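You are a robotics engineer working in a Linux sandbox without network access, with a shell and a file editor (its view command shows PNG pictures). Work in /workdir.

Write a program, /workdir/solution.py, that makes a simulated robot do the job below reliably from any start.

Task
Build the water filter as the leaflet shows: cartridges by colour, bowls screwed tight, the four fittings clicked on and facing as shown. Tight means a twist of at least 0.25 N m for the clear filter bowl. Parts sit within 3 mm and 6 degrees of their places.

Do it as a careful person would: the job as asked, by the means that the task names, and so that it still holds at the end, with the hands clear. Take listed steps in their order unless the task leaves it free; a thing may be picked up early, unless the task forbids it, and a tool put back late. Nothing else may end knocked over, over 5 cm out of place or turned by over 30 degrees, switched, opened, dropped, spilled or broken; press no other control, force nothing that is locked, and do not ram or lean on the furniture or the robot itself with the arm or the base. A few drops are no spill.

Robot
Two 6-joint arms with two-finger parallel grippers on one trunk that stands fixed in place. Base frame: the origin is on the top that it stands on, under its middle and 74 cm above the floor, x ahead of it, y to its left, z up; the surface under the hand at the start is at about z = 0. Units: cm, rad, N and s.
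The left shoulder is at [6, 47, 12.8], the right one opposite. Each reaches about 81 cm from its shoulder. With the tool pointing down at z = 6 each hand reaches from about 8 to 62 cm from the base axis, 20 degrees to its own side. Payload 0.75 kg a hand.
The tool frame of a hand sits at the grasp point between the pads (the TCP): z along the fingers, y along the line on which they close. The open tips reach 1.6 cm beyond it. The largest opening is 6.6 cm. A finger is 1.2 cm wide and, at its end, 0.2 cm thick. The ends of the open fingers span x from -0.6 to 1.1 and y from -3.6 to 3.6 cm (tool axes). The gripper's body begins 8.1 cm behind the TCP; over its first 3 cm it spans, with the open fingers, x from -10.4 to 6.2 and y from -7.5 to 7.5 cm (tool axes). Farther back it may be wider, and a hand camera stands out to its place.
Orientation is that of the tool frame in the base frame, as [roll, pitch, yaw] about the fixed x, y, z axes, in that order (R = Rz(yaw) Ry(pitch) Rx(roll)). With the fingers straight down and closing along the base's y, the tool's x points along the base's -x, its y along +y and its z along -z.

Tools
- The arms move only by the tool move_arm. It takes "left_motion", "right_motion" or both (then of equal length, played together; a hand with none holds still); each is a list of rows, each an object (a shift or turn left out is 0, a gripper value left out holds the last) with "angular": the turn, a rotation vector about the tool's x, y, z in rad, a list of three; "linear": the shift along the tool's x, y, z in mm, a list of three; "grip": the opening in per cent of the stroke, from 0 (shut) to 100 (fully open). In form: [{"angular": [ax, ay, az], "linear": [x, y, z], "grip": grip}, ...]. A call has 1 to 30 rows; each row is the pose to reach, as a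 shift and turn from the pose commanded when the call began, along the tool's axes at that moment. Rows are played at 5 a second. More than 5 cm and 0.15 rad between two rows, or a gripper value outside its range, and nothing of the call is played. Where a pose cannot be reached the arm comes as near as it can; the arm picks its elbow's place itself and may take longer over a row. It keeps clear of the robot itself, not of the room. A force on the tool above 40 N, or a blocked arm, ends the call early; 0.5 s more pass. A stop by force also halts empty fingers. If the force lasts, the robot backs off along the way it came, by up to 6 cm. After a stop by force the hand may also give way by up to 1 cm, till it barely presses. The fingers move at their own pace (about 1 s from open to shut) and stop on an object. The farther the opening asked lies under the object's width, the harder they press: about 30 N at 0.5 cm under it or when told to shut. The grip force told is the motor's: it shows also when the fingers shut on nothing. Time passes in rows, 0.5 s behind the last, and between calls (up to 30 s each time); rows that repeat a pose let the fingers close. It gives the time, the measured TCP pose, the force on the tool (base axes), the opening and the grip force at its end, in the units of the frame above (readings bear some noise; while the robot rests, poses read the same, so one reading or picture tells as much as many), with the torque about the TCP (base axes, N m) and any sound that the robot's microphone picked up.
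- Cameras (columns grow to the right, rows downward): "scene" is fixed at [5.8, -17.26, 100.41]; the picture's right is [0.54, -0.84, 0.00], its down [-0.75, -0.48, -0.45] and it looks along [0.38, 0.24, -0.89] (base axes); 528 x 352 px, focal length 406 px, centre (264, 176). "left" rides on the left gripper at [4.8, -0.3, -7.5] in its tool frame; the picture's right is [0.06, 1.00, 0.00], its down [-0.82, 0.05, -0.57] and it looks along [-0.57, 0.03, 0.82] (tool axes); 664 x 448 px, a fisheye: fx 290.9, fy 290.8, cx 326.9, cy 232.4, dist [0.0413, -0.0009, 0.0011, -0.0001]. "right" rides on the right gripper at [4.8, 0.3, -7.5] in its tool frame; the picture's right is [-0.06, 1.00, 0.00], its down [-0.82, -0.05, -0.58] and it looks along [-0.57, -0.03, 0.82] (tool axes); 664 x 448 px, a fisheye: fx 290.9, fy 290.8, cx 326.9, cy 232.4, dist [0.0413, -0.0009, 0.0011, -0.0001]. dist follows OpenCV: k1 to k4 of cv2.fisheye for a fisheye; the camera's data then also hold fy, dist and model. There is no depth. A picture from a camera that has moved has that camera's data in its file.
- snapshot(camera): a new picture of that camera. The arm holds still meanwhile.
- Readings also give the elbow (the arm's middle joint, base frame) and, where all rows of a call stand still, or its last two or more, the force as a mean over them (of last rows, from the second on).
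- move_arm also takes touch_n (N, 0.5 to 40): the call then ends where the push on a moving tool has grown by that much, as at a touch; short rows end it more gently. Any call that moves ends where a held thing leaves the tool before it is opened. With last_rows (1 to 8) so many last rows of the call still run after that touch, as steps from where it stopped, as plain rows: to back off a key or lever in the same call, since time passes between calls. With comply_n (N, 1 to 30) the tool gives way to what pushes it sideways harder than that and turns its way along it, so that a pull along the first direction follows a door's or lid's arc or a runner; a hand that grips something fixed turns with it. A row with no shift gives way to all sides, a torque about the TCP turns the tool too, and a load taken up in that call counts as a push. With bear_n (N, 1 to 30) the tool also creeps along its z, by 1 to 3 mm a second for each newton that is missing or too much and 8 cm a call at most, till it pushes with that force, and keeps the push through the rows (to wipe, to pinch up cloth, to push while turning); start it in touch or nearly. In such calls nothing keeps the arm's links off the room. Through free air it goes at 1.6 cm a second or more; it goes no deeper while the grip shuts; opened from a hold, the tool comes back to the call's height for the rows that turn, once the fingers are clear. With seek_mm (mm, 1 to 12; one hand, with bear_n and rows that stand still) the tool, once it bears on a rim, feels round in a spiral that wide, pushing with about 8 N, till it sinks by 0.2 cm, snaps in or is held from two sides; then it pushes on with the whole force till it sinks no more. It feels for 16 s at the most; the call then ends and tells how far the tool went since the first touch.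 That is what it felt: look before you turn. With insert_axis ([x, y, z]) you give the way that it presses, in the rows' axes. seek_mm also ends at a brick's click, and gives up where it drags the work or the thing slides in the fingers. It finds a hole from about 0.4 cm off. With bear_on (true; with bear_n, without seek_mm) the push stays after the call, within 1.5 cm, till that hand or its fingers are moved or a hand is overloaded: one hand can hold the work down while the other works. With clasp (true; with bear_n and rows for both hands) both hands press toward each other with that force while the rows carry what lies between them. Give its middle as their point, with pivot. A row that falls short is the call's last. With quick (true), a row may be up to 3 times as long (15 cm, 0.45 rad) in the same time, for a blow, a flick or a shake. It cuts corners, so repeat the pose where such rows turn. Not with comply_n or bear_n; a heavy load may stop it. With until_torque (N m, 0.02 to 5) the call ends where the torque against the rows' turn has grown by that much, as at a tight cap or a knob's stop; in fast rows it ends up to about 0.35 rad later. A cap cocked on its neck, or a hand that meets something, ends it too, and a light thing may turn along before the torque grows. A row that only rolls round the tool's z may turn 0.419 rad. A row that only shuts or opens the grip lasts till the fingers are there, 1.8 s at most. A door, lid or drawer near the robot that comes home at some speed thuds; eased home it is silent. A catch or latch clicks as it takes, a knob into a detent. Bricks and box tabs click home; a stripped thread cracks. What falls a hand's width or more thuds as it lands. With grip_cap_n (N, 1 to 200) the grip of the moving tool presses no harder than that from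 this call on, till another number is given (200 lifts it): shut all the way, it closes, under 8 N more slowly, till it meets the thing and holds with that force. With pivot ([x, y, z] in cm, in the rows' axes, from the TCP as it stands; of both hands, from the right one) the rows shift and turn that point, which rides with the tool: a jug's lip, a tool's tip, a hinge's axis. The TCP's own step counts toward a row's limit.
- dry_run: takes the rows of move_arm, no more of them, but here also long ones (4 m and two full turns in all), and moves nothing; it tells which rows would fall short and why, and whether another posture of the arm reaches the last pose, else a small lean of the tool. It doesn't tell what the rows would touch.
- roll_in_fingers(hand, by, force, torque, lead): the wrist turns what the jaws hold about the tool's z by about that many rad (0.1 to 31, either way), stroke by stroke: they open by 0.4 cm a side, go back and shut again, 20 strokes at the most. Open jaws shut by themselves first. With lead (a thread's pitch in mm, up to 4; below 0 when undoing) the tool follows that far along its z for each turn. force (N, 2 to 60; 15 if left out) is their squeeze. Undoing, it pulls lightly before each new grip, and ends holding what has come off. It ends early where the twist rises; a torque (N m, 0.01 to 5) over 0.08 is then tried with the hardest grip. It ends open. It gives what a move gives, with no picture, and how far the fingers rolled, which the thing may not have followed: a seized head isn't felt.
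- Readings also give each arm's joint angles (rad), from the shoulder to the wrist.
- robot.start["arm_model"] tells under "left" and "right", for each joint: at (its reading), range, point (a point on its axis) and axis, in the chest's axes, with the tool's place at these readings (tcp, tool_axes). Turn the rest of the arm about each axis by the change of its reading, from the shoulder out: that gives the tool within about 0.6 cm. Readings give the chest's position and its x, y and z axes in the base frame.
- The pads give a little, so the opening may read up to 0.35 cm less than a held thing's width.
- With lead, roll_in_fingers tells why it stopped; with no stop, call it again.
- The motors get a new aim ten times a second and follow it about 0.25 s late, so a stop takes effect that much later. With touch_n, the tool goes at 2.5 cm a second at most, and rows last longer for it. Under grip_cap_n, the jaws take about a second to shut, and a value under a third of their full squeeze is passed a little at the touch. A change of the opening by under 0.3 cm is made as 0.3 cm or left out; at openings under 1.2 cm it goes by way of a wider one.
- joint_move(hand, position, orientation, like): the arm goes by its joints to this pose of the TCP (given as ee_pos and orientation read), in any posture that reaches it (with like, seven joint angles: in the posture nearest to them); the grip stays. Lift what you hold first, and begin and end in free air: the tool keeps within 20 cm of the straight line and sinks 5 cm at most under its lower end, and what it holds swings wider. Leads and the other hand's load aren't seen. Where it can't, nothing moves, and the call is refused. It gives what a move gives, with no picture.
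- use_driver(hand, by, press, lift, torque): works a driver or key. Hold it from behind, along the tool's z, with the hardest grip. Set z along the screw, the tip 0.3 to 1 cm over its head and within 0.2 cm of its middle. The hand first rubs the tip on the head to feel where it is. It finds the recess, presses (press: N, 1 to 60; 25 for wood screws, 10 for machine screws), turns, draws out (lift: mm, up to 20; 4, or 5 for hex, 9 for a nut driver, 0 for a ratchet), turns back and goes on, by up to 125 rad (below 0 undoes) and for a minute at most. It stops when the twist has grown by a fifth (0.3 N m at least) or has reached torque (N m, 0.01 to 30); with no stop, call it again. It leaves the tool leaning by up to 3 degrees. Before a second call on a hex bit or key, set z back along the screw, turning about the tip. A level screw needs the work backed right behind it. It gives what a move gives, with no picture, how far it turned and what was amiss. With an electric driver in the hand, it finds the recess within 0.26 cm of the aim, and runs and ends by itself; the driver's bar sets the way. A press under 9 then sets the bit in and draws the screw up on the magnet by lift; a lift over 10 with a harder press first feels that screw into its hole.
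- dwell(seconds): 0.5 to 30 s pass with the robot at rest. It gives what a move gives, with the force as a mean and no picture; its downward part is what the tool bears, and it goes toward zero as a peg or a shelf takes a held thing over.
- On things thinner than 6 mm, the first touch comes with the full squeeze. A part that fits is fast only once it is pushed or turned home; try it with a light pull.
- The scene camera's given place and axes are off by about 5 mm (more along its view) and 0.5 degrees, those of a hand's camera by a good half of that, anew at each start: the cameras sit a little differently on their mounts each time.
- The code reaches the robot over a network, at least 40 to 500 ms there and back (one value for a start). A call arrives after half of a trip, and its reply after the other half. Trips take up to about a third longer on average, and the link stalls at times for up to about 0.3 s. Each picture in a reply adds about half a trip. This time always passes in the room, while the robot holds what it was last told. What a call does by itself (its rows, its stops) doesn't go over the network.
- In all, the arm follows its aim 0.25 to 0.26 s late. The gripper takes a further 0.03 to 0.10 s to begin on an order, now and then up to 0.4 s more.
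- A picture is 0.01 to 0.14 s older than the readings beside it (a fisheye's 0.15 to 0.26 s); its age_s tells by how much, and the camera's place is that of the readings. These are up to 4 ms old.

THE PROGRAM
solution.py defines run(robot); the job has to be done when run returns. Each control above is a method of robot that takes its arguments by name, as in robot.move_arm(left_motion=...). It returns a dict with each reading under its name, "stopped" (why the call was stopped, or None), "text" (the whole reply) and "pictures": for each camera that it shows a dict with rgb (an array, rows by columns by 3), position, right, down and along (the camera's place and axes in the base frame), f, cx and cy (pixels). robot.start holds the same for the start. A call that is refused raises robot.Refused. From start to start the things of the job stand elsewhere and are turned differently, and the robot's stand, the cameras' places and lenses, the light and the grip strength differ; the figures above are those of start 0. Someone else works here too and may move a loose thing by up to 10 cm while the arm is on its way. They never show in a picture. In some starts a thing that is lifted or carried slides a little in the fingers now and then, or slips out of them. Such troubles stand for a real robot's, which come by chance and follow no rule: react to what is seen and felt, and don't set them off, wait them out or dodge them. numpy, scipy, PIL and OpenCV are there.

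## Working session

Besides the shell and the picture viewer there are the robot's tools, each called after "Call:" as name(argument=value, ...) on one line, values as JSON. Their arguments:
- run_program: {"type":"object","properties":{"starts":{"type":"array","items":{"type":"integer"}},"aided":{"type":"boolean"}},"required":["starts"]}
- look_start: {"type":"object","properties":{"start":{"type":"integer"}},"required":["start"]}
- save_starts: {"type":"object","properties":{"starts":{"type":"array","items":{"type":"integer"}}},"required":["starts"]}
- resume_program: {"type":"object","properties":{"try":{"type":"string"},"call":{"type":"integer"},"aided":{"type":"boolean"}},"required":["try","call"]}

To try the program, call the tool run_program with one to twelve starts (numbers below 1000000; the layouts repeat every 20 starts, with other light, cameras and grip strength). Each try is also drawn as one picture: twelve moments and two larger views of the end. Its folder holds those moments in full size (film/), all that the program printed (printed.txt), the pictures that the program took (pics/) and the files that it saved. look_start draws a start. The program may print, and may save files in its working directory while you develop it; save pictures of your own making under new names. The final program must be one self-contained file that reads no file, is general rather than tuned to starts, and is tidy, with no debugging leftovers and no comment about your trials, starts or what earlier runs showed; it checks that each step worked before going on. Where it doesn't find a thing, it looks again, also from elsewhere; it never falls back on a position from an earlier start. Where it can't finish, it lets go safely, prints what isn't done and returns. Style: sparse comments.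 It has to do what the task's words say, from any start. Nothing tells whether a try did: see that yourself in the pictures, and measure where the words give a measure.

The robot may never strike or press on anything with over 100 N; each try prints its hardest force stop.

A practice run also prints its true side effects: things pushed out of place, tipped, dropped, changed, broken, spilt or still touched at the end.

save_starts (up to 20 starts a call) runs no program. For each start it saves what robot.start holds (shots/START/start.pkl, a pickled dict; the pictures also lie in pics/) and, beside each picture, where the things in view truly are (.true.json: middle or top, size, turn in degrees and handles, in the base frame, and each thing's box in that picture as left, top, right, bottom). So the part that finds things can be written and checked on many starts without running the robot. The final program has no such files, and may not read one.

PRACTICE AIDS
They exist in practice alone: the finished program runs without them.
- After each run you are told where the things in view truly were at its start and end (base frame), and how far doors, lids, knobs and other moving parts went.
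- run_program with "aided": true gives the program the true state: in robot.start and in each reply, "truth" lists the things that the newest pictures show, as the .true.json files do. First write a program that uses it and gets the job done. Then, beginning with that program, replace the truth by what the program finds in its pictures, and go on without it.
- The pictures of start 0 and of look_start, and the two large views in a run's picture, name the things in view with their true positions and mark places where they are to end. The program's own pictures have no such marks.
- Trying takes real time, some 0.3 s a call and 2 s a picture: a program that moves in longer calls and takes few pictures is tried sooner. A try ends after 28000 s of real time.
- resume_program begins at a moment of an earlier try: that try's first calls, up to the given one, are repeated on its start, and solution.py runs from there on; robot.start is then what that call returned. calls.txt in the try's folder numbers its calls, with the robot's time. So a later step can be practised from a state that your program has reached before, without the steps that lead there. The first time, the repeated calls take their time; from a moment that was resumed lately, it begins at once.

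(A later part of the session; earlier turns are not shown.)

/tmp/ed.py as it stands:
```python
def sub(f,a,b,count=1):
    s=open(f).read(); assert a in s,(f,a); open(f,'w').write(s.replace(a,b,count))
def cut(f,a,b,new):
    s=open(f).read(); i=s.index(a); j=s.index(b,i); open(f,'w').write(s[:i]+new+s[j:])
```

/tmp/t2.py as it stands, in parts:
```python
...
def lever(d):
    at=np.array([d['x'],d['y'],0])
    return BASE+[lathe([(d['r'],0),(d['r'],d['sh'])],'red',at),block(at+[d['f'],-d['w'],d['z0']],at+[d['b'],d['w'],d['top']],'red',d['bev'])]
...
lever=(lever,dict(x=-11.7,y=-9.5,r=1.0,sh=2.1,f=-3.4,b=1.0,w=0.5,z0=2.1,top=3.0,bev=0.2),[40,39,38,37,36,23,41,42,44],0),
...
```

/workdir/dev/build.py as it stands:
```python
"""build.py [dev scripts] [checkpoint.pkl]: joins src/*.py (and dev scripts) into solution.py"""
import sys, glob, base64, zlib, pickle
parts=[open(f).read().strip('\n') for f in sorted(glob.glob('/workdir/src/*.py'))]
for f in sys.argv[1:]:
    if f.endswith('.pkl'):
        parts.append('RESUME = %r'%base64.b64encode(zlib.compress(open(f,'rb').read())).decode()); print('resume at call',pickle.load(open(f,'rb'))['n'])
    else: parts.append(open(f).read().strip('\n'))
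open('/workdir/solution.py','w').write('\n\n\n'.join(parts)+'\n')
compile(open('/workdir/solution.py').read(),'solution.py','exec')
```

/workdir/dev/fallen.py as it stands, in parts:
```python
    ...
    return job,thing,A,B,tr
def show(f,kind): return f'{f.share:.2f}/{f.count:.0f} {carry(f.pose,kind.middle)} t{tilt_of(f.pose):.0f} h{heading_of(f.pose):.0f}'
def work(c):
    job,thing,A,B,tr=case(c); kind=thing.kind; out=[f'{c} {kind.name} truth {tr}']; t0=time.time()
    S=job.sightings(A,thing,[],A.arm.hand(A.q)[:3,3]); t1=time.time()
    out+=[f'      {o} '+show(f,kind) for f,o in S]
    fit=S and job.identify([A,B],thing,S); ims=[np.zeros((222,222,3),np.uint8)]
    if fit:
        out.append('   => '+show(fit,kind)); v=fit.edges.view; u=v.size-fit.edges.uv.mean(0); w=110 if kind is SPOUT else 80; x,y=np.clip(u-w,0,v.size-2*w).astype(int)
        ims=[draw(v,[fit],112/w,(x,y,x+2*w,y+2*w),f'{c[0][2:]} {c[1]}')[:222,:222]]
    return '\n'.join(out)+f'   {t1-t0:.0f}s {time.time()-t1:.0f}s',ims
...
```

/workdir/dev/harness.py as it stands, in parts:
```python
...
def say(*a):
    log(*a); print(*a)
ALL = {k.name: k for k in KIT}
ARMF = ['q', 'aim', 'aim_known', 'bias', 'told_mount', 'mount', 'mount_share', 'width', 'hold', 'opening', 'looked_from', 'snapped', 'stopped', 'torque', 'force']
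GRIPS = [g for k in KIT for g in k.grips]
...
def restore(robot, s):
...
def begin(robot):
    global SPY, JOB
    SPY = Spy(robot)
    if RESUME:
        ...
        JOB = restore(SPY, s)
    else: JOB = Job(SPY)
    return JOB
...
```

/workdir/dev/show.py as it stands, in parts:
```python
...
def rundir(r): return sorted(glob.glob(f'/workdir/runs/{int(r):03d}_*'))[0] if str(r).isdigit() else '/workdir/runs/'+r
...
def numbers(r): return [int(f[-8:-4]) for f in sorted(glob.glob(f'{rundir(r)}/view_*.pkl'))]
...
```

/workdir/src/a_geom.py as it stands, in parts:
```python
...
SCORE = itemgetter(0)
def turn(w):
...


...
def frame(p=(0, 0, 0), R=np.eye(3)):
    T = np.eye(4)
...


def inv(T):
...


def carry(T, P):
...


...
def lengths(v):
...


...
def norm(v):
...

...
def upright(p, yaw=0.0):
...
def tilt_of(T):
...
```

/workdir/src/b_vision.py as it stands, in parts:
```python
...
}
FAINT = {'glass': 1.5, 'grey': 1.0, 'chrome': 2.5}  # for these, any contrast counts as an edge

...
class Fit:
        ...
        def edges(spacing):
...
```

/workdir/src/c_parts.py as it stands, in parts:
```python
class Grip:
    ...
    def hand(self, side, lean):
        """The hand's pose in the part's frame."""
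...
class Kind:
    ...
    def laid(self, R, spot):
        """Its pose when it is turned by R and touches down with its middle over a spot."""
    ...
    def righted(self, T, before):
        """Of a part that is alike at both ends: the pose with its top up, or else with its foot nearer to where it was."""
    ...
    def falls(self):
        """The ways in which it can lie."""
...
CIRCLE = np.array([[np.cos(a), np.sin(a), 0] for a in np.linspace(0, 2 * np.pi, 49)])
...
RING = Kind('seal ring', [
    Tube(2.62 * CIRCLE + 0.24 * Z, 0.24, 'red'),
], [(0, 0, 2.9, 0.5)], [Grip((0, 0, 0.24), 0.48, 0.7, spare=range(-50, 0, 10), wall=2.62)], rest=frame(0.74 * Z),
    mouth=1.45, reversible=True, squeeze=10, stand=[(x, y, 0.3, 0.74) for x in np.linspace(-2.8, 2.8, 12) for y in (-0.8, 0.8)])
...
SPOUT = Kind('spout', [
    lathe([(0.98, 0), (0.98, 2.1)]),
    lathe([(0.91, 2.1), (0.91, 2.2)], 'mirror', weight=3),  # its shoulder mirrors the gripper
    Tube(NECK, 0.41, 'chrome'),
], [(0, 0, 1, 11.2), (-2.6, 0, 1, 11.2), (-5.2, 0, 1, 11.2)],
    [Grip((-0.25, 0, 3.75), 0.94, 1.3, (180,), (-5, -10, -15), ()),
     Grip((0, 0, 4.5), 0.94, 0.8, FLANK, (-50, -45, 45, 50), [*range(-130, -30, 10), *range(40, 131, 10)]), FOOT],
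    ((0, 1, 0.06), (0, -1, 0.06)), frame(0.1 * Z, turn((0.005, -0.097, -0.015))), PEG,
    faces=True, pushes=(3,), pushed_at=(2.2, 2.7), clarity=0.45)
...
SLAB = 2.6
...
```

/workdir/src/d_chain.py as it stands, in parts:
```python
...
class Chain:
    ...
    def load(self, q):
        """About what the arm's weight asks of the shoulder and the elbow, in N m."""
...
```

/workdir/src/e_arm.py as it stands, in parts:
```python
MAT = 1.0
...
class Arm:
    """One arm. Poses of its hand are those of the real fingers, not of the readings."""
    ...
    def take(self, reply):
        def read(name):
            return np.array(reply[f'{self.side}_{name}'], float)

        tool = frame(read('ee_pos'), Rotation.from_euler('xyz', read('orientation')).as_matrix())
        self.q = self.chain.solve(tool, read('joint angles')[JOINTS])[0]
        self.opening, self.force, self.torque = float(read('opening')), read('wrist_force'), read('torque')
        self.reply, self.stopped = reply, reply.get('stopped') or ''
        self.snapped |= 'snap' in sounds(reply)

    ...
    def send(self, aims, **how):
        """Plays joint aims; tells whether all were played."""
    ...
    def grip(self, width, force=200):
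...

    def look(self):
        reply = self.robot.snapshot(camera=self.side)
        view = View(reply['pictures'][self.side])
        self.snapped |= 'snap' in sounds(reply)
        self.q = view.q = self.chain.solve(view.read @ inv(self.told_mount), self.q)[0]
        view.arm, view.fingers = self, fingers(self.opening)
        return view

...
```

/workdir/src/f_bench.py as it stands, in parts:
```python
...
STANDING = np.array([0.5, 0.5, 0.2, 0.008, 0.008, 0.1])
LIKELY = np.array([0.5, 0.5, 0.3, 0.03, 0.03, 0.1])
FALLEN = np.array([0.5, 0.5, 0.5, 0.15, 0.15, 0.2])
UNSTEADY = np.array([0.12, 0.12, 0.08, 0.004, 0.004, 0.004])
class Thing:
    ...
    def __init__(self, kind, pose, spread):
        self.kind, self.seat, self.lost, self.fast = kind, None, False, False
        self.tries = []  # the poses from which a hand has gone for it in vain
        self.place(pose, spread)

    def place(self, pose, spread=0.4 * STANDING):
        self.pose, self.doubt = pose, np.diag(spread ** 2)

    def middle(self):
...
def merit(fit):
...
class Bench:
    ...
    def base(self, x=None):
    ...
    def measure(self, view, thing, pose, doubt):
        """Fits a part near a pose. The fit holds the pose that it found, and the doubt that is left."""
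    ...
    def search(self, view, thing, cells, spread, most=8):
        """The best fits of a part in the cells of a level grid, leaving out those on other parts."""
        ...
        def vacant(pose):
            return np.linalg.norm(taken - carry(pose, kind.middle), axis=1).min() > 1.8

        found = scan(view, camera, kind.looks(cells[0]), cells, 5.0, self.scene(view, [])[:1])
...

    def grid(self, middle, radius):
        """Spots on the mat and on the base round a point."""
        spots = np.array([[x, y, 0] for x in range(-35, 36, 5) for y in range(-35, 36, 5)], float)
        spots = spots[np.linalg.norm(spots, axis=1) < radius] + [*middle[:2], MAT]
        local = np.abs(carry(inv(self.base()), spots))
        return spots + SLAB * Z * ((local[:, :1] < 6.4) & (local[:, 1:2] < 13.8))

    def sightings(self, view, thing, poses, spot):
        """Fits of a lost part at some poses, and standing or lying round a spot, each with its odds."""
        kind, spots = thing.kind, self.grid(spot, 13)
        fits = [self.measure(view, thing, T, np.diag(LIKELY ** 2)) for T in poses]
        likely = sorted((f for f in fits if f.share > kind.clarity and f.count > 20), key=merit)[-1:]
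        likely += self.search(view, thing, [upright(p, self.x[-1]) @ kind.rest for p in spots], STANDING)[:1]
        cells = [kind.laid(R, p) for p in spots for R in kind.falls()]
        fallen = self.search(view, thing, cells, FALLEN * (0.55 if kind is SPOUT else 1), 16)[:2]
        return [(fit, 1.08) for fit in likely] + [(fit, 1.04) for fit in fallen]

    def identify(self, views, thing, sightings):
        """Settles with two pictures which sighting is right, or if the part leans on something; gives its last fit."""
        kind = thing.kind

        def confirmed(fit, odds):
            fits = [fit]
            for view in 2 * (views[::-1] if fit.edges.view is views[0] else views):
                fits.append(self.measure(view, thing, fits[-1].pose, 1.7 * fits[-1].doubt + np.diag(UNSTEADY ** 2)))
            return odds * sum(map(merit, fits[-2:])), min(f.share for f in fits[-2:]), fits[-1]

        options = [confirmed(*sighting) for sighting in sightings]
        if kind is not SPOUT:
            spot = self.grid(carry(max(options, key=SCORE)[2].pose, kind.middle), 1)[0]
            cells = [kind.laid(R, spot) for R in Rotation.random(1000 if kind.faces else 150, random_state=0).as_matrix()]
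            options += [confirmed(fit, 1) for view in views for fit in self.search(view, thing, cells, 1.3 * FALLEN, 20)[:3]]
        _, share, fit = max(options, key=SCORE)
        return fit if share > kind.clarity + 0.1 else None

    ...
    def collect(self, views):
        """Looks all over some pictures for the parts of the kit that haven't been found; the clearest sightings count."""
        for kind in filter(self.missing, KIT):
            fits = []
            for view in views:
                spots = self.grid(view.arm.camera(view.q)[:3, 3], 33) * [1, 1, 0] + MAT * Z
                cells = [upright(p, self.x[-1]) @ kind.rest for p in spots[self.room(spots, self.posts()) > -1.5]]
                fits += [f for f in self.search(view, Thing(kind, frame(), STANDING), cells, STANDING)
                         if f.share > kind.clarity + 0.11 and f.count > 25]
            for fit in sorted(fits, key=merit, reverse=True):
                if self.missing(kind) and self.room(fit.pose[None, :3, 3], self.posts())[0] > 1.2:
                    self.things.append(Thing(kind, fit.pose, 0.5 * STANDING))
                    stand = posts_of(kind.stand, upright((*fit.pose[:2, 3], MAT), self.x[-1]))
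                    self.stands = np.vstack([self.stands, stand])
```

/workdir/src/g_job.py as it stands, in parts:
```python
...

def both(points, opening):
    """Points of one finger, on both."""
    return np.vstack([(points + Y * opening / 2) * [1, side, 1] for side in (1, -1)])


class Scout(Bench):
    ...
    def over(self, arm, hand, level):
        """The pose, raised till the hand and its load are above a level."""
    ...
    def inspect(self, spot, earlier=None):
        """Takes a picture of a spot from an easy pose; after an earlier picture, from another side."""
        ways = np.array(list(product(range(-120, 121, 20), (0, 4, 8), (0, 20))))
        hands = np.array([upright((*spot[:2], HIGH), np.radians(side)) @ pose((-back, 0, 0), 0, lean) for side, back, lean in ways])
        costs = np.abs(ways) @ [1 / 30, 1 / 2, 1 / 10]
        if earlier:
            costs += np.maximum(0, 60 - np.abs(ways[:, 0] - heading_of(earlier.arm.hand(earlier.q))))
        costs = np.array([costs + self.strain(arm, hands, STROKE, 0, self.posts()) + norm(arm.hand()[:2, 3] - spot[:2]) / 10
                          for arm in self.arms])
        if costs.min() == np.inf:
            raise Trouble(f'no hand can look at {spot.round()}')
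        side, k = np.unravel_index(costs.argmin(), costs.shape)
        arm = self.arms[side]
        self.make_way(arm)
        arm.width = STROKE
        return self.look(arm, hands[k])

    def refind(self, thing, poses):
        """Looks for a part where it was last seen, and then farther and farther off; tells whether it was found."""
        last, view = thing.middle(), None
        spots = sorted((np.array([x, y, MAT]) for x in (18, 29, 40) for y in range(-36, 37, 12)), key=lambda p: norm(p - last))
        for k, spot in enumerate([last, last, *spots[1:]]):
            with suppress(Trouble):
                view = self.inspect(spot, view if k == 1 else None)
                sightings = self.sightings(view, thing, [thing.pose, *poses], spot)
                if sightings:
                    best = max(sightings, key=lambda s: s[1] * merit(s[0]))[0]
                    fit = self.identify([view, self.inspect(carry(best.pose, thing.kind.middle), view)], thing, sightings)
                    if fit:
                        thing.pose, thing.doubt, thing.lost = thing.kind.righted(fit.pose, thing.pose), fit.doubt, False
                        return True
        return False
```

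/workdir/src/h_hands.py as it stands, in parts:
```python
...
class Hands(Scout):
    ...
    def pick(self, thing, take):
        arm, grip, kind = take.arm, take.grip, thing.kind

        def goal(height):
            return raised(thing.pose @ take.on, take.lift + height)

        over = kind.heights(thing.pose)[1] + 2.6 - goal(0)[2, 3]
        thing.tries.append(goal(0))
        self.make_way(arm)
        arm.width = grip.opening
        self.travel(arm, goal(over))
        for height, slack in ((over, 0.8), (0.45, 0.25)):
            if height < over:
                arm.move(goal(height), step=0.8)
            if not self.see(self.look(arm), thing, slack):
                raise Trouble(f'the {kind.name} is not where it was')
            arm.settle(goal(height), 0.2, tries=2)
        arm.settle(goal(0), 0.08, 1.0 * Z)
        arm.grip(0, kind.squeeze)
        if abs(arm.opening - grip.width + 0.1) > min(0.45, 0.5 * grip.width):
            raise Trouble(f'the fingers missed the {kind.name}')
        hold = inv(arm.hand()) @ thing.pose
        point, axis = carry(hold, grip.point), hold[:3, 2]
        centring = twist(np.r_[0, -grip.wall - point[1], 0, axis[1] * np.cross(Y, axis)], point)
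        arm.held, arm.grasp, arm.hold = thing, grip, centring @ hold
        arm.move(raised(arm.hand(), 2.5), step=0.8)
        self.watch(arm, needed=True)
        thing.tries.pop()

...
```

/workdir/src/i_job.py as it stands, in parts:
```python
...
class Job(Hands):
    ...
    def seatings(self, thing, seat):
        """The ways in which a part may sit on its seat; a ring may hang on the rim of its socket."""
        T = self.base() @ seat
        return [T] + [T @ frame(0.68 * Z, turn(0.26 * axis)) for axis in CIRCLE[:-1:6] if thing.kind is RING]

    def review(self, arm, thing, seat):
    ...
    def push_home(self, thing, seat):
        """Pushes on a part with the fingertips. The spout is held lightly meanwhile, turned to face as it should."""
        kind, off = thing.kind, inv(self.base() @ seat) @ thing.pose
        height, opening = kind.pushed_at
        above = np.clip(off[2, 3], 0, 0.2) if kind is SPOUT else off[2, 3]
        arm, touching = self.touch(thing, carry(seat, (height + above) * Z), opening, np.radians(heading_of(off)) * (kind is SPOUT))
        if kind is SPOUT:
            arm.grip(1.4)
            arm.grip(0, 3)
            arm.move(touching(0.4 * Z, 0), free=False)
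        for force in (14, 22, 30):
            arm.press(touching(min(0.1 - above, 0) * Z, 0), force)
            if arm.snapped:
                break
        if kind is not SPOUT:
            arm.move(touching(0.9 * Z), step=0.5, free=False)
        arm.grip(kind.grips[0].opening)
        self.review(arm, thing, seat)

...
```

```bash
cd /workdir && cat > /tmp/e4.py <<'EOF'
exec(open('/tmp/ed.py').read())
sub('src/b_vision.py',"FAINT = {'glass': 1.5, 'grey': 1.0, 'chrome': 2.5}","FAINT = {'glass': 1.5, 'grey': 1.0, 'mirror': 1.0, 'chrome': 2.5}")
sub('src/c_parts.py',"# its shoulder mirrors the gripper","# its shoulder mirrors the gripper or a lamp")
f='src/f_bench.py'
sub(f,"""            return np.linalg.norm(taken - carry(pose, kind.middle), axis=1).min() > 1.8
""","""            middle = carry(pose, kind.middle)
            return lengths(taken - middle).min() > 1.8 and middle[2] > self.grid(middle, 1)[0, 2] - 1.2 * (middle[2] < MAT + 0.5) - 0.3
""")
EOF
sed -n 1,200p dev/ck.py; cat calls 2>/dev/null; sed -n 176,184p runs/035_start11/calls.txt | cut -c1-200
```

```text
"""ck.py RUN CALL: checkpoint from a saved view -> /tmp/ck.pkl"""
import sys,glob,pickle
d=sorted(glob.glob(f'/workdir/runs/{int(sys.argv[1]):03d}_*'))[0]
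pickle.dump(pickle.load(open(f'{d}/view_{int(sys.argv[2]):04d}.pkl','rb'))['state'],open('/tmp/ck.pkl','wb'))
176 468.7 s snapshot
177 473.8 s move_arm
178 474.3 s snapshot
179 475.9 s joint_move
180 477.2 s joint_move
181 479.0 s move_arm
182 480.9 s move_arm
183 482.7 s move_arm
184 486.4 s move_arm
```

```bash
cd /workdir && cat > /tmp/e4.py <<'EOF'
exec(open('/tmp/ed.py').read())
sub('src/b_vision.py',"FAINT = {'glass': 1.5, 'grey': 1.0, 'chrome': 2.5}","FAINT = {'glass': 1.5, 'grey': 1.0, 'mirror': 1.0, 'chrome': 2.5}")
sub('src/c_parts.py',"# its shoulder mirrors the gripper","# its shoulder mirrors the gripper or a lamp")
f='src/f_bench.py'
sub(f,"""            return np.linalg.norm(taken - carry(pose, kind.middle), axis=1).min() > 1.8
""","""            middle = carry(pose, kind.middle)
            return lengths(taken - middle).min() > 1.8 and middle[2] > self.dropped(middle)[2] - 1.0
""")
cut(f,"    def grid(self","    def sightings",'''    def dropped(self, points):
        """The spots on the mat or on the base's slab under some points."""
        local = np.abs(carry(inv(self.base()), points))
        return points * [1, 1, 0] + Z * (MAT + SLAB * ((local[..., :1] < 6.4) & (local[..., 1:2] < 13.8)))

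    def grid(self, middle, radius):
        spots = np.array([[x, y, 0] for x in range(-35, 36, 5) for y in range(-35, 36, 5)])
        return spots[lengths(spots) < radius] + [*middle[:2], MAT]

''')
sub(f,"kind, spots = thing.kind, self.grid(spot, 13)","kind, spots = thing.kind, self.dropped(self.grid(spot, 13))")
sub(f,"spot = self.grid(carry(max(options, key=SCORE)[2].pose, kind.middle), 1)[0]","spot = self.dropped(carry(max(options, key=SCORE)[2].pose, kind.middle))")
sub(f,"33) * [1, 1, 0] + MAT * Z","33)")
cut(f,"        fits = [self.measure(view, thing, T, np.diag(LIKELY","    def identify",'''
        def near(spread):
            fits = [self.measure(view, thing, T, np.diag(spread ** 2)) for T in poses]
            return sorted((f for f in fits if f.share > kind.clarity and f.count > 20), key=merit)[-1:]

        standing = [upright(p, self.x[-1]) @ kind.rest for p in spots]
        lying = [kind.laid(R, p) for p in spots for R in kind.falls()]
        likely = near(LIKELY) + self.search(view, thing, standing, STANDING)[:1]
        fallen = near(FALLEN) + self.search(view, thing, lying, FALLEN * (0.55 if kind is SPOUT else 1), 16)[:2]
        return [(fit, 1.08) for fit in likely] + [(fit, 1.04) for fit in fallen]

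''')
sub(f,"""        self.place(pose, spread)

""","""        self.place(pose, spread)
        self.home = pose  # where it was last taken from

""")
sub('src/g_job.py',"[thing.pose, *poses], spot)","[thing.pose, thing.home, *poses], spot)")
sub('src/h_hands.py',"        arm.held, arm.grasp, arm.hold = thing, grip, centring @ hold\n","        arm.held, arm.grasp, arm.hold, thing.home = thing, grip, centring @ hold, thing.pose\n")
sub('dev/fallen.py',"S=job.sightings(A,thing,[],","S=job.sightings(A,thing,[thing.pose,home(c,thing)],")
sub('dev/fallen.py',"def show(",'''def home(c,thing):
    j=restore(None,pickle.load(open(sorted(glob.glob(rundir(c[0])+'/ck_0*.pkl'))[0],'rb'))); return min((t.pose for t in j.things if t.kind is thing.kind),key=lambda T:norm((T-thing.pose)[:2,3]))
def show(''')
EOF
python3 /tmp/e4.py; python3 dev/fallen.py 035_start7:156 035_start7:162 035_start6:158 035_start6:166 035_start4:64 035_start4:70 11 12 13 14 15 16
```

```text
('035_start7', 156) spout truth None
      1.08 0.42/53 [19.86 -5.71  6.35] t6 h2
      1.04 0.56/23 [ 39.64 -13.23   4.9 ] t86 h59
      1.04 0.51/29 [ 38.84 -14.22   4.99] t87 h-15   7s 1s
('035_start7', 162) spout truth None
      1.08 0.71/58 [ 23.76 -25.08   6.32] t6 h1
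      1.08 0.65/54 [ 23.78 -25.07   6.4 ] t6 h0
      1.04 0.81/66 [ 23.36 -25.04   6.29] t13 h-0
   => 0.85/63 [ 22.92 -25.02   6.63] t15 h-0   7s 1s
('035_start6', 158) spout truth None
      1.08 0.58/45 [ 28.16 -21.53   6.24] t5 h-4
      1.08 0.61/41 [ 28.17 -21.55   6.41] t6 h-6
      1.04 0.56/44 [ 27.96 -21.56   6.06] t1 h-6   7s 1s
('035_start6', 166) spout truth None
      1.08 0.72/109 [ 27.72 -21.41   6.35] t12 h-4
      1.08 0.46/66 [ 28.09 -21.41   6.4 ] t6 h-6
      1.04 0.68/98 [ 27.62 -21.34   6.53] t13 h-1
      1.04 0.68/50 [35.44  0.66  4.88] t87 h173
      1.04 0.63/67 [35.35 -7.88  4.82] t87 h-179
   => 0.71/109 [ 27.72 -21.43   6.29] t12 h-4   7s 2s
('035_start4', 64) gauge truth ([27.5, 0.3, 4.3], -91.0, 19)
      1.04 0.72/26 [41.74  0.31  4.61] t98 h137
      1.04 0.56/33 [40.5   0.22  5.72] t2 h-32   8s 14s
('035_start4', 70) gauge truth ([27.5, 0.3, 4.3], -91.0, 19)
      1.04 0.76/62 [27.27 -0.09  4.09] t19 h-1
   => 0.76/62 [27.26 -0.09  4.1 ] t19 h-1   7s 15s
('030_start8', 130) spout truth None
      1.08 0.77/33 [ 23.43 -26.58   6.51] t6 h-3
      1.08 0.44/36 [ 21.92 -25.17   6.4 ] t6 h7
      1.04 0.87/48 [ 22.59 -26.42   6.24] t21 h7
      1.04 0.44/34 [ 28.97 -12.06   4.91] t88 h180
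      1.04 0.42/30 [ 28.32 -11.58   5.05] t84 h-148
   => 0.82/50 [ 22.65 -26.55   5.92] t21 h4   6s 2s
('030_start8', 140) spout truth None
      1.08 0.57/84 [ 19.63 -23.94   1.87] t104 h-118
      1.04 0.56/82 [ 19.66 -23.93   1.87] t106 h-140
      1.04 0.52/79 [ 20.01 -24.44   2.19] t85 h62
      1.04 0.44/67 [ 20.04 -24.63   2.39] t88 h73
   => 0.55/82 [ 19.62 -23.93   1.86] t104 h-115   7s 2s
('030_start8', 153) spout truth None
      1.08 0.56/81 [ 19.69 -23.89   1.63] t105 h-122
      1.04 0.53/78 [ 19.63 -23.86   1.7 ] t106 h-121
      1.04 0.59/87 [ 19.96 -24.2    2.05] t85 h89
      1.04 0.43/64 [ 19.87 -24.43   2.33] t91 h173
   => 0.58/83 [ 20.03 -24.04   1.39] t88 h89   7s 2s
('031_start11', 788) spout truth None
      1.08 0.60/92 [ 26.3  -26.36   1.75] t105 h110
      1.08 0.50/45 [ 27.14 -27.49   6.43] t6 h22
      1.04 0.61/93 [ 26.21 -26.41   2.08] t109 h126
      1.04 0.60/93 [ 26.61 -26.25   1.77] t89 h-122
      1.04 0.56/87 [ 26.67 -26.16   2.13] t83 h-78
   => 0.60/92 [ 26.37 -26.37   1.57] t103 h118   9s 3s
('031_start11', 800) spout truth None
      1.08 0.62/92 [ 26.5  -26.42   1.21] t100 h98
      1.04 0.73/107 [ 26.26 -26.44   1.44] t109 h96
      1.04 0.74/110 [ 26.62 -26.33   2.04] t88 h-141
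      1.04 0.66/98 [ 26.61 -26.3    2.  ] t88 h-140
   => 0.62/92 [ 26.6  -26.31   1.58] t90 h-177   8s 2s
('031_start11', 819) spout truth None
      1.08 0.48/77 [ 26.43 -25.55   3.46] t100 h103
      1.04 0.46/74 [ 26.4  -25.63   3.1 ] t101 h93
      1.04 0.66/100 [ 26.61 -25.88   2.04] t88 h-135
      1.04 0.65/99 [ 26.6  -25.86   2.  ] t88 h-133
   => 0.62/94 [ 26.59 -25.87   1.58] t90 h-159   8s 2s
```

```bash
cd /workdir && cat > /tmp/e5.py <<'EOF'
exec(open('/tmp/ed.py').read())
sub('src/c_parts.py',"((0, 1, 0.06), (0, -1, 0.06))","((0.05, 1, -0.045), (0.05, -1, -0.045))")
f='src/g_job.py'
cut(f,"                sightings = self.sightings(view","        return False",'''                sightings = self.sightings(view, thing, poses, spot)
                if sightings:
                    spot = carry(max(sightings, key=lambda s: s[1] * merit(s[0]))[0].pose, thing.kind.middle)
                    other = self.inspect(spot, view)
                    fit = self.identify([view, other], thing, sightings + self.sightings(other, thing, poses, spot))
                    if fit:
                        thing.pose, thing.doubt, thing.lost = thing.kind.righted(fit.pose, thing.pose), fit.doubt, False
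                        return True
''')
sub(f,"last, view = thing.middle(), None","last, view, poses = thing.middle(), None, [thing.pose, thing.home, *poses]")
sub(f,"costs = np.abs(ways) @ [1 / 30, 1 / 2, 1 / 10]","costs = np.abs(ways - [0, 4, 0]) @ [1 / 30, 1 / 2, 1 / 10]")
sub('dev/fallen.py',"    fit=S and","    if S: S2=job.sightings(B,thing,[thing.pose,home(c,thing)],carry(max(S,key=lambda s:s[1]*merit(s[0]))[0].pose,kind.middle)); out+=[f'    B {o} '+show(f,kind) for f,o in S2]; S+=S2\n    fit=S and")
EOF
python3 /tmp/e5.py; python3 dev/fallen.py 035_start7:154 035_start7:158 035_start6:158 035_start6:162 035_start4:62 035_start4:66 11 12 13 14 15 16 | grep -vE "^    +B? ?1.0[48] 0.[45]"
```

```text
('035_start7', 154) spout truth None
('035_start7', 158) spout truth None
      1.04 0.60/67 [ 23.55 -24.74   6.29] t14 h-4
    B 1.08 0.75/84 [ 23.07 -25.05   6.36] t13 h2
    B 1.08 0.72/46 [ 21.79 -13.37   6.43] t6 h-0
    B 1.04 0.79/89 [ 23.05 -24.92   6.64] t14 h3
('035_start6', 158) spout truth None
      1.08 0.61/41 [ 28.17 -21.55   6.41] t6 h-6
    B 1.08 0.62/75 [ 27.34 -21.5    6.54] t7 h-3
('035_start6', 162) spout truth None
      1.08 0.62/69 [ 27.97 -21.37   6.39] t7 h-6
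      1.04 0.69/77 [ 27.88 -21.38   6.51] t8 h-5
    B 1.08 0.92/36 [ 27.9  -21.57   6.35] t5 h-2
    B 1.08 0.92/36 [ 27.9  -21.54   6.41] t6 h-2
    B 1.04 0.92/36 [ 27.98 -21.54   6.38] t4 h-2
   => 0.93/39 [ 27.63 -21.39   6.68] t13 h-4   7s 6s
('035_start4', 62) gauge truth ([27.5, 0.3, 4.3], -91.0, 19)
      1.04 0.66/61 [27.24 -0.03  4.05] t19 h-1
      1.04 0.69/33 [32.22 -9.46  2.44] t78 h119
   => 0.68/63 [27.2  -0.03  4.16] t19 h-1   8s 21s
('035_start4', 66) gauge truth ([27.5, 0.3, 4.3], -91.0, 19)
      1.04 0.92/81 [27.26 -0.15  3.99] t20 h-1
      1.04 0.70/30 [32.72 -3.65  2.22] t79 h117
      1.04 0.63/37 [27.68  0.05  3.79] t3 h178
    B 1.04 0.65/30 [33.05  4.21  2.24] t80 h-125
    B 1.04 0.65/31 [32.88  0.16  2.25] t80 h-125   9s 18s
('030_start8', 130) spout truth None
      1.08 0.77/33 [ 23.43 -26.58   6.51] t6 h-3
      1.04 0.87/48 [ 22.59 -26.42   6.24] t21 h7
   => 0.82/50 [ 22.65 -26.55   5.92] t21 h4   7s 12s
('030_start8', 140) spout truth None
      1.04 0.63/92 [ 19.99 -23.96   1.25] t94 h-163
    B 1.08 0.65/93 [ 19.62 -23.86   1.92] t104 h-118
    B 1.08 0.65/26 [ 28.83 -22.79   6.31] t6 h-4
    B 1.04 0.68/97 [ 19.76 -23.9    1.64] t99 h-104
    B 1.04 0.64/91 [ 19.96 -23.95   1.41] t93 h-112
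    B 1.04 0.61/88 [ 19.83 -23.91   1.59] t98 h-115
   => 0.66/97 [ 20.   -23.97   1.15] t91 h-102   7s 13s
('030_start8', 153) spout truth None
      1.04 0.65/93 [ 19.96 -24.07   1.5 ] t90 h-32
    B 1.08 0.61/85 [ 19.61 -23.83   1.78] t104 h-120
    B 1.04 0.61/87 [ 19.85 -23.96   1.46] t96 h-111
   => 0.71/102 [ 19.83 -23.88   1.31] t96 h-96   7s 12s
('031_start11', 788) spout truth None
      1.08 0.60/92 [ 26.3  -26.36   1.75] t105 h110
      1.04 0.61/93 [ 26.21 -26.41   2.08] t109 h126
      1.04 0.62/94 [ 26.55 -26.31   1.35] t93 h106
      1.04 0.62/94 [ 26.31 -26.38   1.68] t103 h115
    B 1.08 0.65/95 [ 26.36 -26.46   1.43] t105 h110
    B 1.04 0.66/97 [ 26.06 -26.47   1.8 ] t114 h108
    B 1.04 0.66/98 [ 26.57 -26.37   1.54] t92 h70
    B 1.04 0.64/96 [ 26.56 -26.35   1.54] t92 h84
   => 0.60/92 [ 26.37 -26.37   1.57] t103 h118   8s 14s
('031_start11', 800) spout truth None
      1.08 0.62/92 [ 26.5  -26.42   1.21] t100 h98
      1.04 0.73/107 [ 26.26 -26.44   1.44] t109 h96
      1.04 0.70/105 [ 26.61 -26.36   1.52] t91 h77
    B 1.08 0.68/101 [ 26.44 -26.28   1.34] t100 h98
    B 1.04 0.63/92 [ 26.43 -26.31   1.38] t102 h125
    B 1.04 0.65/98 [ 26.56 -26.26   1.34] t93 h72
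   => 0.62/92 [ 26.57 -26.33   1.26] t92 h43   9s 12s
('031_start11', 819) spout truth None
      1.04 0.64/97 [ 26.6  -25.91   1.52] t91 h76
    B 1.04 0.60/93 [ 26.09 -25.99   2.46] t114 h114
   => 0.61/91 [ 26.32 -25.93   1.53] t106 h124   8s 11s
```

```bash
cd /workdir && cat > /tmp/sp5.py <<'EOF'
import sys,re; __name__='k'; exec(open('/workdir/dev/fallen.py').read())
def work(c):
    r,a,b=c; job,B=load(r,b); _,A=load(r,a); A.arm=getattr(job,A.arm.side); thing=next(t for t in job.things if t.lost); kind=thing.kind
    H=home((r,0),thing); poses=[thing.pose,H]; views=[A,B]; out=[]
    S=job.sightings(A,thing,poses,A.arm.hand(A.q)[:3,3])+job.sightings(B,thing,poses,B.arm.hand(B.q)[:3,3])
    for fit,odds in S:
        fits=[fit]
        for view in 2*(views[::-1] if fit.edges.view is views[0] else views): fits.append(job.measure(view,thing,fits[-1].pose,1.7*fits[-1].doubt+np.diag(UNSTEADY**2)))
        true=norm((fits[-1].pose-H)[:3,3])<1.5
        out.append((sum(map(merit,fits[-2:])),true,' '.join(f'{f.share:.2f}/{f.count:.0f}' for f in fits[-2:])+f' t{tilt_of(fits[-1].pose):.0f}'))
    return c,[f'{"T" if t else "f"} {m:.1f} {s}' for t in (True,False) for m,_,s in sorted([o for o in out if o[1]==t],reverse=True)[:2 if t else 1]]
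__name__=work.__module__='__main__'
C=[('035_start7',a,b) for a,b in ((152,156),(152,162),(156,160),(160,162),(152,154),(164,166),(168,170),(172,174),(176,178),(180,182),(184,186),(188,190),(192,194),(196,198))]+[('035_start6',a,b) for a,b in ((156,158),(156,170),(164,166),(168,170))]
for c,o in Pool(2).map(work,[c for c in C if c[1] in numbers(c[0]) and c[2] in numbers(c[0])],1): print(c,' | '.join(o))
EOF
python3 /tmp/sp5.py
```

```text
('035_start7', 152, 156) T 4.9 0.61/73 0.52/40 t8 | T 4.2 0.64/56 0.41/45 t7 | f 2.0 0.32/39 0.47/41 t98
('035_start7', 152, 162) T 9.7 0.72/96 0.74/70 t16 | T 5.6 0.56/44 0.62/81 t9 | f 2.1 0.36/15 0.49/45 t92
('035_start7', 156, 160) T 10.0 0.75/88 0.77/64 t17 | T 5.8 0.53/62 0.68/58 t10 | f 1.8 0.33/21 0.51/26 t86
('035_start7', 160, 162) T 11.5 0.76/100 0.85/63 t15 | T 6.3 0.58/73 0.67/58 t6 | f 2.7 0.43/56 0.46/40 t93
('035_start7', 152, 154) T 2.8 0.00/0 0.62/53 t6 | T 2.5 0.00/0 0.62/41 t5 | f 3.5 0.56/24 0.59/32 t89
('035_start7', 164, 166) T 12.2 0.78/94 0.82/90 t17 | T 6.9 0.56/67 0.71/77 t12 | f 4.3 0.78/14 0.52/57 t94
('035_start7', 168, 170) T 9.7 0.84/102 0.63/40 t17 | T 9.7 0.63/40 0.84/101 t17 | f 2.6 0.28/40 0.57/41 t94
('035_start7', 172, 174) T 11.4 0.75/107 0.74/105 t15 | T 9.4 0.68/90 0.71/101 t15 | f 4.5 0.62/63 0.43/62 t90
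('035_start7', 176, 178) f 3.0 0.47/69 0.41/52 t88
('035_start7', 180, 182) T 9.8 0.78/74 0.91/31 t13 | T 8.4 0.79/74 0.83/20 t15 | f 2.9 0.00/0 0.60/63 t96
('035_start7', 184, 186) T 5.7 0.00/0 0.74/108 t16 | f 3.2 0.21/15 0.79/23 t6
('035_start7', 188, 190) f 0.6 0.00/0 0.33/32 t5
('035_start7', 192, 194) f 4.2 0.47/36 0.71/32 t5
('035_start7', 196, 198) f 3.5 0.48/70 0.44/65 t88
('035_start6', 156, 158) T 5.3 0.48/41 0.66/78 t6 | T 4.9 0.58/53 0.55/66 t8 | f 1.8 0.33/26 0.50/26 t80
('035_start6', 156, 170) T 10.4 0.64/47 0.85/110 t12 | T 6.4 0.46/32 0.73/96 t9
('035_start6', 164, 166) T 9.0 0.65/99 0.74/79 t12 | T 8.8 0.71/106 0.65/73 t13 | f 4.8 0.39/40 0.68/71 t90
('035_start6', 168, 170) T 12.7 0.84/106 0.84/61 t13 | T 12.5 0.81/59 0.85/106 t13 | f 5.6 0.31/40 0.72/93 t6
```

```bash
cd /workdir && cat > /tmp/e6.py <<'EOF'
exec(open('/tmp/ed.py').read())
sub('src/f_bench.py',"""        _, share, fit = max(options, key=SCORE)
        return fit if share > kind.clarity + 0.1 else None""","""        worth, share, fit = max(options, key=SCORE)
        return fit if worth > 6 and share > kind.clarity + 0.1 else None""")
f='src/g_job.py'
sub(f,"        last, view, poses = thing.middle(), None, [thing.pose, thing.home, *poses]\n","        last, view, poses = thing.middle(), None, [thing.pose, *perches(thing.home, 0.4, 0.18), *poses]\n")
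sub(f,"def both(",'''def perches(T, height, tilt):
    """A pose, and poses in which a part has caught on what it should slide over."""
    return [T] + [T @ frame(height * Z, turn(tilt * axis)) for axis in CIRCLE[:-1:6]]


def both(''')
sub('src/i_job.py',"""        T = self.base() @ seat
        return [T] + [T @ frame(0.68 * Z, turn(0.26 * axis)) for axis in CIRCLE[:-1:6] if thing.kind is RING]
""","""        return perches(self.base() @ seat, 0.68, 0.26) if thing.kind is RING else [self.base() @ seat]
""")
sub('/tmp/sp5.py',"poses=[thing.pose,H]","poses=[thing.pose,*perches(H,0.4,0.18)]")
sub('/tmp/sp5.py',",(152,154),(164,166),(168,170),(172,174),(176,178),(180,182),(184,186),(188,190),(192,194),(196,198)","")
sub('dev/fallen.py',"[thing.pose,home(c,thing)]","[thing.pose,*perches(home(c,thing),0.4,0.18)]",2)
EOF
python3 /tmp/e6.py; python3 /tmp/sp5.py
python3 - <<'EOF'
import pickle
pickle.dump(pickle.load(open('/workdir/runs/035_start11/view_0178.pkl','rb'))['state'],open('/tmp/ck.pkl','wb'))
EOF
cat > /tmp/x_sq.py <<'EOF'
def run(robot):
    job=begin(robot); arm=job.right; arm.aim_known=False
    for w in (1.0,0.94,0.9,0.86,0.82,0.78,0.94,0.9,0.86):
        arm.grip(1.5); arm.grip(w); say(w,arm.opening,arm.reply['right_gripper_force']); arm.send([arm.aim]*3); say('   ',arm.opening,arm.reply['right_gripper_force'])
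EOF
python3 dev/build.py dev/harness.py dev/xl.py /tmp/x_sq.py /tmp/ck.pkl
```

```text
('035_start7', 152, 156) T 11.6 0.82/98 0.77/71 t17 | T 10.0 0.77/92 0.73/66 t17 | f 2.0 0.32/39 0.47/41 t98
('035_start7', 152, 162) T 11.8 0.72/64 0.85/112 t16 | T 11.3 0.73/65 0.82/108 t16 | f 2.1 0.36/15 0.49/45 t92
('035_start7', 156, 160) T 11.6 0.78/91 0.84/68 t17 | T 11.1 0.85/67 0.74/89 t17 | f 1.8 0.33/21 0.51/26 t86
('035_start7', 160, 162) T 12.0 0.84/68 0.78/103 t16 | T 11.8 0.77/102 0.84/68 t16 | f 2.7 0.43/56 0.46/40 t93
('035_start6', 156, 158) T 8.2 0.54/46 0.79/96 t13 | T 7.7 0.60/77 0.78/57 t9 | f 1.8 0.33/26 0.50/26 t80
('035_start6', 156, 170) T 10.5 0.65/48 0.85/110 t12 | T 10.4 0.85/110 0.64/45 t12
('035_start6', 164, 166) T 9.3 0.67/101 0.73/82 t14 | T 9.1 0.65/98 0.73/83 t14 | f 4.8 0.39/40 0.68/71 t90
('035_start6', 168, 170) T 12.7 0.84/106 0.84/61 t13 | T 12.4 0.81/59 0.85/105 t13 | f 3.5 0.38/22 0.61/57 t93
resume at call 178
```

Call:
resume_program(try="035_start11", call=180, aided=true)

```text
start 11: the program ran to its end; ended at 526 s after 27 calls; force stops 0; side effects: filter spout is still touched; picture: runs/036_start11/film.png
truly, at the start (base frame, cm): water filter base middle [39.4, -2.5, 3.3], turned -88.0 degrees; red seal ring middle [25.5, 30.6, 2.0], turned -88.0 degrees; yellow filter cartridge middle [42.2, 23.6, 4.9], turned -88.0 degrees; blue end plug middle [34.0, 30.9, 2.3], turned -88.0 degrees; red seal ring middle [25.7, 23.1, 2.0], turned -88.0 degrees; black filter cartridge middle [42.0, 31.1, 4.9], turned -88.0 degrees; blue end plug middle [34.2, 23.4, 2.3], turned -88.0 degrees; red seal ring middle [25.9, 15.6, 2.0], turned -88.0 degrees; green filter cartridge middle [42.4, 16.1, 4.9],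 turned -88.0 degrees; blue end plug middle [34.4, 15.9, 2.3], turned -88.0 degrees; clear filter bowl middle [43.0, -22.4, 5.8], turned -88.0 degrees; clear filter bowl middle [43.2, -32.4, 5.8], turned -88.0 degrees; clear filter bowl middle [34.3, -36.2, 5.8], turned -88.0 degrees; grey inlet elbow middle [26.2, 5.9, 2.6], turned -88.0 degrees; filter gauge middle [26.4, -3.9, 3.7], turned -88.0 degrees; red filter lever middle [26.8, -12.4, 2.5], turned -88.0 degrees
truly, at the end (base frame, cm): water filter base middle [39.4, -2.5, 3.3], turned -88.0 degrees; red seal ring middle [25.5, 30.6, 2.0], turned -88.0 degrees; yellow filter cartridge middle [42.2, 23.6, 4.9], turned -88.0 degrees; blue end plug middle [34.0, 30.9, 2.3], turned -88.0 degrees; red seal ring middle [25.7, 23.1, 2.0], turned -88.0 degrees; black filter cartridge middle [42.0, 31.1, 4.9], turned -88.0 degrees; blue end plug middle [34.2, 23.4, 2.3], turned -88.0 degrees; red seal ring middle [25.9, 15.6, 2.0], turned -88.0 degrees; green filter cartridge middle [42.4, 16.1, 4.9], turned -88.0 degrees; blue end plug middle [34.4, 15.9, 2.3], turned -88.0 degrees; clear filter bowl middle [42.0, -11.0, 8.8], turned 102.0 degrees; clear filter bowl middle [43.2, -32.4, 5.8], turned -88.0 degrees; clear filter bowl middle [34.3, -36.2, 5.8], turned -88.0 degrees; grey inlet elbow middle [26.2, 5.9, 2.6], turned -88.0 degrees; filter gauge middle [26.4, -3.9, 3.7], turned -88.0 degrees; red filter lever middle [26.8, -12.4, 2.5], turned -88.0 degrees
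1.0 0.97 1.5
    0.97 1.4
0.94 1.3 0.0
    0.87 29.1
0.9 0.87 33.0
    0.87 33.0
0.86 0.9 16.6
    0.9 17.0
0.82 0.94 5.3
    0.94 5.4
0.78 0.93 7.5
    0.93 7.6
0.94 0.97 3.3
    0.97 3.8
0.9 0.87 33.3
    0.87 32.8
0.86 0.87 33.2
    0.87 33.1
```

```bash
cd /workdir && cat > /tmp/x_sq.py <<'EOF'
def run(robot):
    job=begin(robot); arm=job.right; arm.aim_known=False
    for cap,w,o in ((3,1.0,1.5),(3,0.97,1.5),(3,0.94,1.5),(1,0.0,1.5),(3,0,2.7),(200,1.0,1.5),(200,1.03,1.5),(200,1.0,2.7)):
        out=[]
        for k in range(4):
            arm.grip(o); arm.grip(w,cap); a=(arm.opening,arm.reply['right_gripper_force']); arm.send([arm.aim]*2); out.append((*a,arm.opening,arm.reply['right_gripper_force']))
        say(cap,w,o,out)
EOF
python3 dev/build.py dev/harness.py dev/xl.py /tmp/x_sq.py /tmp/ck.pkl
```

```text
resume at call 178
```

Call:
resume_program(try="035_start11", call=180, aided=true)

```text
start 11: the program ran to its end; ended at 646 s after 96 calls; force stops 0; side effects: filter spout is still touched; picture: runs/037_start11/film.png
truly, at the start (base frame, cm): water filter base middle [39.4, -2.5, 3.3], turned -88.0 degrees; red seal ring middle [25.5, 30.6, 2.0], turned -88.0 degrees; yellow filter cartridge middle [42.2, 23.6, 4.9], turned -88.0 degrees; blue end plug middle [34.0, 30.9, 2.3], turned -88.0 degrees; red seal ring middle [25.7, 23.1, 2.0], turned -88.0 degrees; black filter cartridge middle [42.0, 31.1, 4.9], turned -88.0 degrees; blue end plug middle [34.2, 23.4, 2.3], turned -88.0 degrees; red seal ring middle [25.9, 15.6, 2.0], turned -88.0 degrees; green filter cartridge middle [42.4, 16.1, 4.9], turned -88.0 degrees; blue end plug middle [34.4, 15.9, 2.3], turned -88.0 degrees; clear filter bowl middle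 [43.0, -22.4, 5.8], turned -88.0 degrees; clear filter bowl middle [43.2, -32.4, 5.8], turned -88.0 degrees; clear filter bowl middle [34.3, -36.2, 5.8], turned -88.0 degrees; grey inlet elbow middle [26.2, 5.9, 2.6], turned -88.0 degrees; filter gauge middle [26.4, -3.9, 3.7], turned -88.0 degrees; red filter lever middle [26.8, -12.4, 2.5], turned -88.0 degrees
truly, at the end (base frame, cm): water filter base middle [39.4, -2.5, 3.3], turned -88.0 degrees; red seal ring middle [25.5, 30.6, 2.0], turned -88.0 degrees; yellow filter cartridge middle [42.2, 23.6, 4.9], turned -88.0 degrees; blue end plug middle [34.0, 30.9, 2.3], turned -88.0 degrees; red seal ring middle [25.7, 23.1, 2.0], turned -88.0 degrees; black filter cartridge middle [42.0, 31.1, 4.9], turned -88.0 degrees; blue end plug middle [34.2, 23.4, 2.3], turned -88.0 degrees; red seal ring middle [25.9, 15.6, 2.0], turned -88.0 degrees; green filter cartridge middle [42.4, 16.1, 4.9], turned -88.0 degrees; blue end plug middle [34.4, 15.9, 2.3], turned -88.0 degrees; clear filter bowl middle [42.0, -11.0, 8.8], turned 102.0 degrees; clear filter bowl middle [43.2, -32.4, 5.8], turned -88.0 degrees; clear filter bowl middle [34.3, -36.2, 5.8], turned -88.0 degrees; grey inlet elbow middle [26.2, 5.9, 2.6], turned -88.0 degrees; filter gauge middle [26.4, -3.9, 3.7], turned -88.0 degrees; filter spout middle [32.3, -14.4, 9.1], turned -82.0 degrees
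3 1.0 1.5 [(1.06, 0.0, 1.06, 0.1), (1.06, 0.1, 1.06, 0.1), (1.06, 0.1, 1.06, 0.1), (1.06, 0.0, 1.06, 0.0)]
3 0.97 1.5 [(1.06, 0.0, 1.06, 0.1), (1.06, 0.0, 1.06, 0.0), (1.06, 0.1, 1.06, 0.1), (1.06, 0.1, 1.06, 0.1)]
3 0.94 1.5 [(0.92, 10.2, 0.94, 5.8), (1.05, 0.1, 1.05, 0.1), (1.05, 0.2, 1.05, 0.1), (1.05, 0.1, 1.05, 0.0)]
1 0.0 1.5 [(0.92, 13.8, 0.92, 13.8), (0.96, 3.6, 0.97, 3.5), (0.96, 3.3, 0.96, 3.5), (0.96, 3.9, 0.96, 3.7)]
3 0 2.7 [(0.94, 5.4, 0.94, 5.6), (0.97, 2.4, 0.97, 2.5), (0.94, 5.7, 0.94, 5.6), (0.94, 5.2, 0.94, 5.1)]
200 1.0 1.5 [(1.05, 0.0, 1.05, 0.0), (1.05, 0.1, 1.05, 0.1), (1.05, 0.1, 1.05, 0.0), (1.05, 0.0, 1.05, 0.0)]
200 1.03 1.5 [(1.05, 0.1, 1.05, 0.1), (1.05, 0.0, 1.05, 0.1), (1.05, 0.0, 1.05, 0.2), (1.05, 0.0, 1.05, 0.2)]
200 1.0 2.7 [(1.05, 0.2, 1.05, 0.1), (1.05, 0.1, 1.05, 0.1), (1.05, 0.0, 1.05, 0.0), (1.05, 0.0, 1.05, 0.1)]
```

```bash
cd /workdir && cat > /tmp/e7.py <<'EOF'
exec(open('/tmp/ed.py').read())
sub('src/e_arm.py',"""        self.opening, self.force, self.torque = float(read('opening')), read('wrist_force'), read('torque')
""","""        self.opening, self.squeeze, self.torque = float(read('opening')), float(read('gripper_force')), read('torque')
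""")
sub('src/i_job.py',"""            arm.grip(1.4)
            arm.grip(0, 3)
""","""            arm.pinch()
""")
sub('src/e_arm.py',"""    def look(self):""",'''    def pinch(self):
        """Shuts the fingers lightly; where they overshoot, they open and try again."""
        wide = self.width
        self.grip(0, 1)
        for _ in range(4):
            if self.squeeze > 9:
                self.grip(wide)
                self.grip(0, 1)

    def look(self):''')
sub('dev/harness.py',", 'torque', 'force']",", 'torque']")
EOF
python3 /tmp/e7.py; grep -n "\.force" src/*.py dev/xl.py dev/x_drop.py dev/full.py; cat > /tmp/plan.py <<'EOF'
PLAN={0:[(11,None),(15,('drop',0.25,4))],
1:[(11,None),(15,('drop',0,4))],
2:[(11,None),(15,('drop',0.5,5))],
3:[(11,None),(15,('drop',0.15,3))],
4:[(11,None),(15,('drop',0.7,7))],
5:[(11,None),(15,('drop',0,7))],
7:[(11,None),(15,('drop',0,5))],
11:[(11,None),(15,None)],
6:[(11,('drop',0.55,8))],
8:[(3,('drop',0.75,8)),(6,('drop',0.6,12))],
10:[(0,('drop',0.85,6)),(1,('drop',0.3,9)),(2,('drop',0.2,6))],
12:[(5,None),(9,('drop',0.4,13))]}
EOF
python3 dev/build.py dev/harness.py dev/xl.py dev/full.py dev/which.py dev/x_drop.py /tmp/plan.py
```

```text
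(no output)
```

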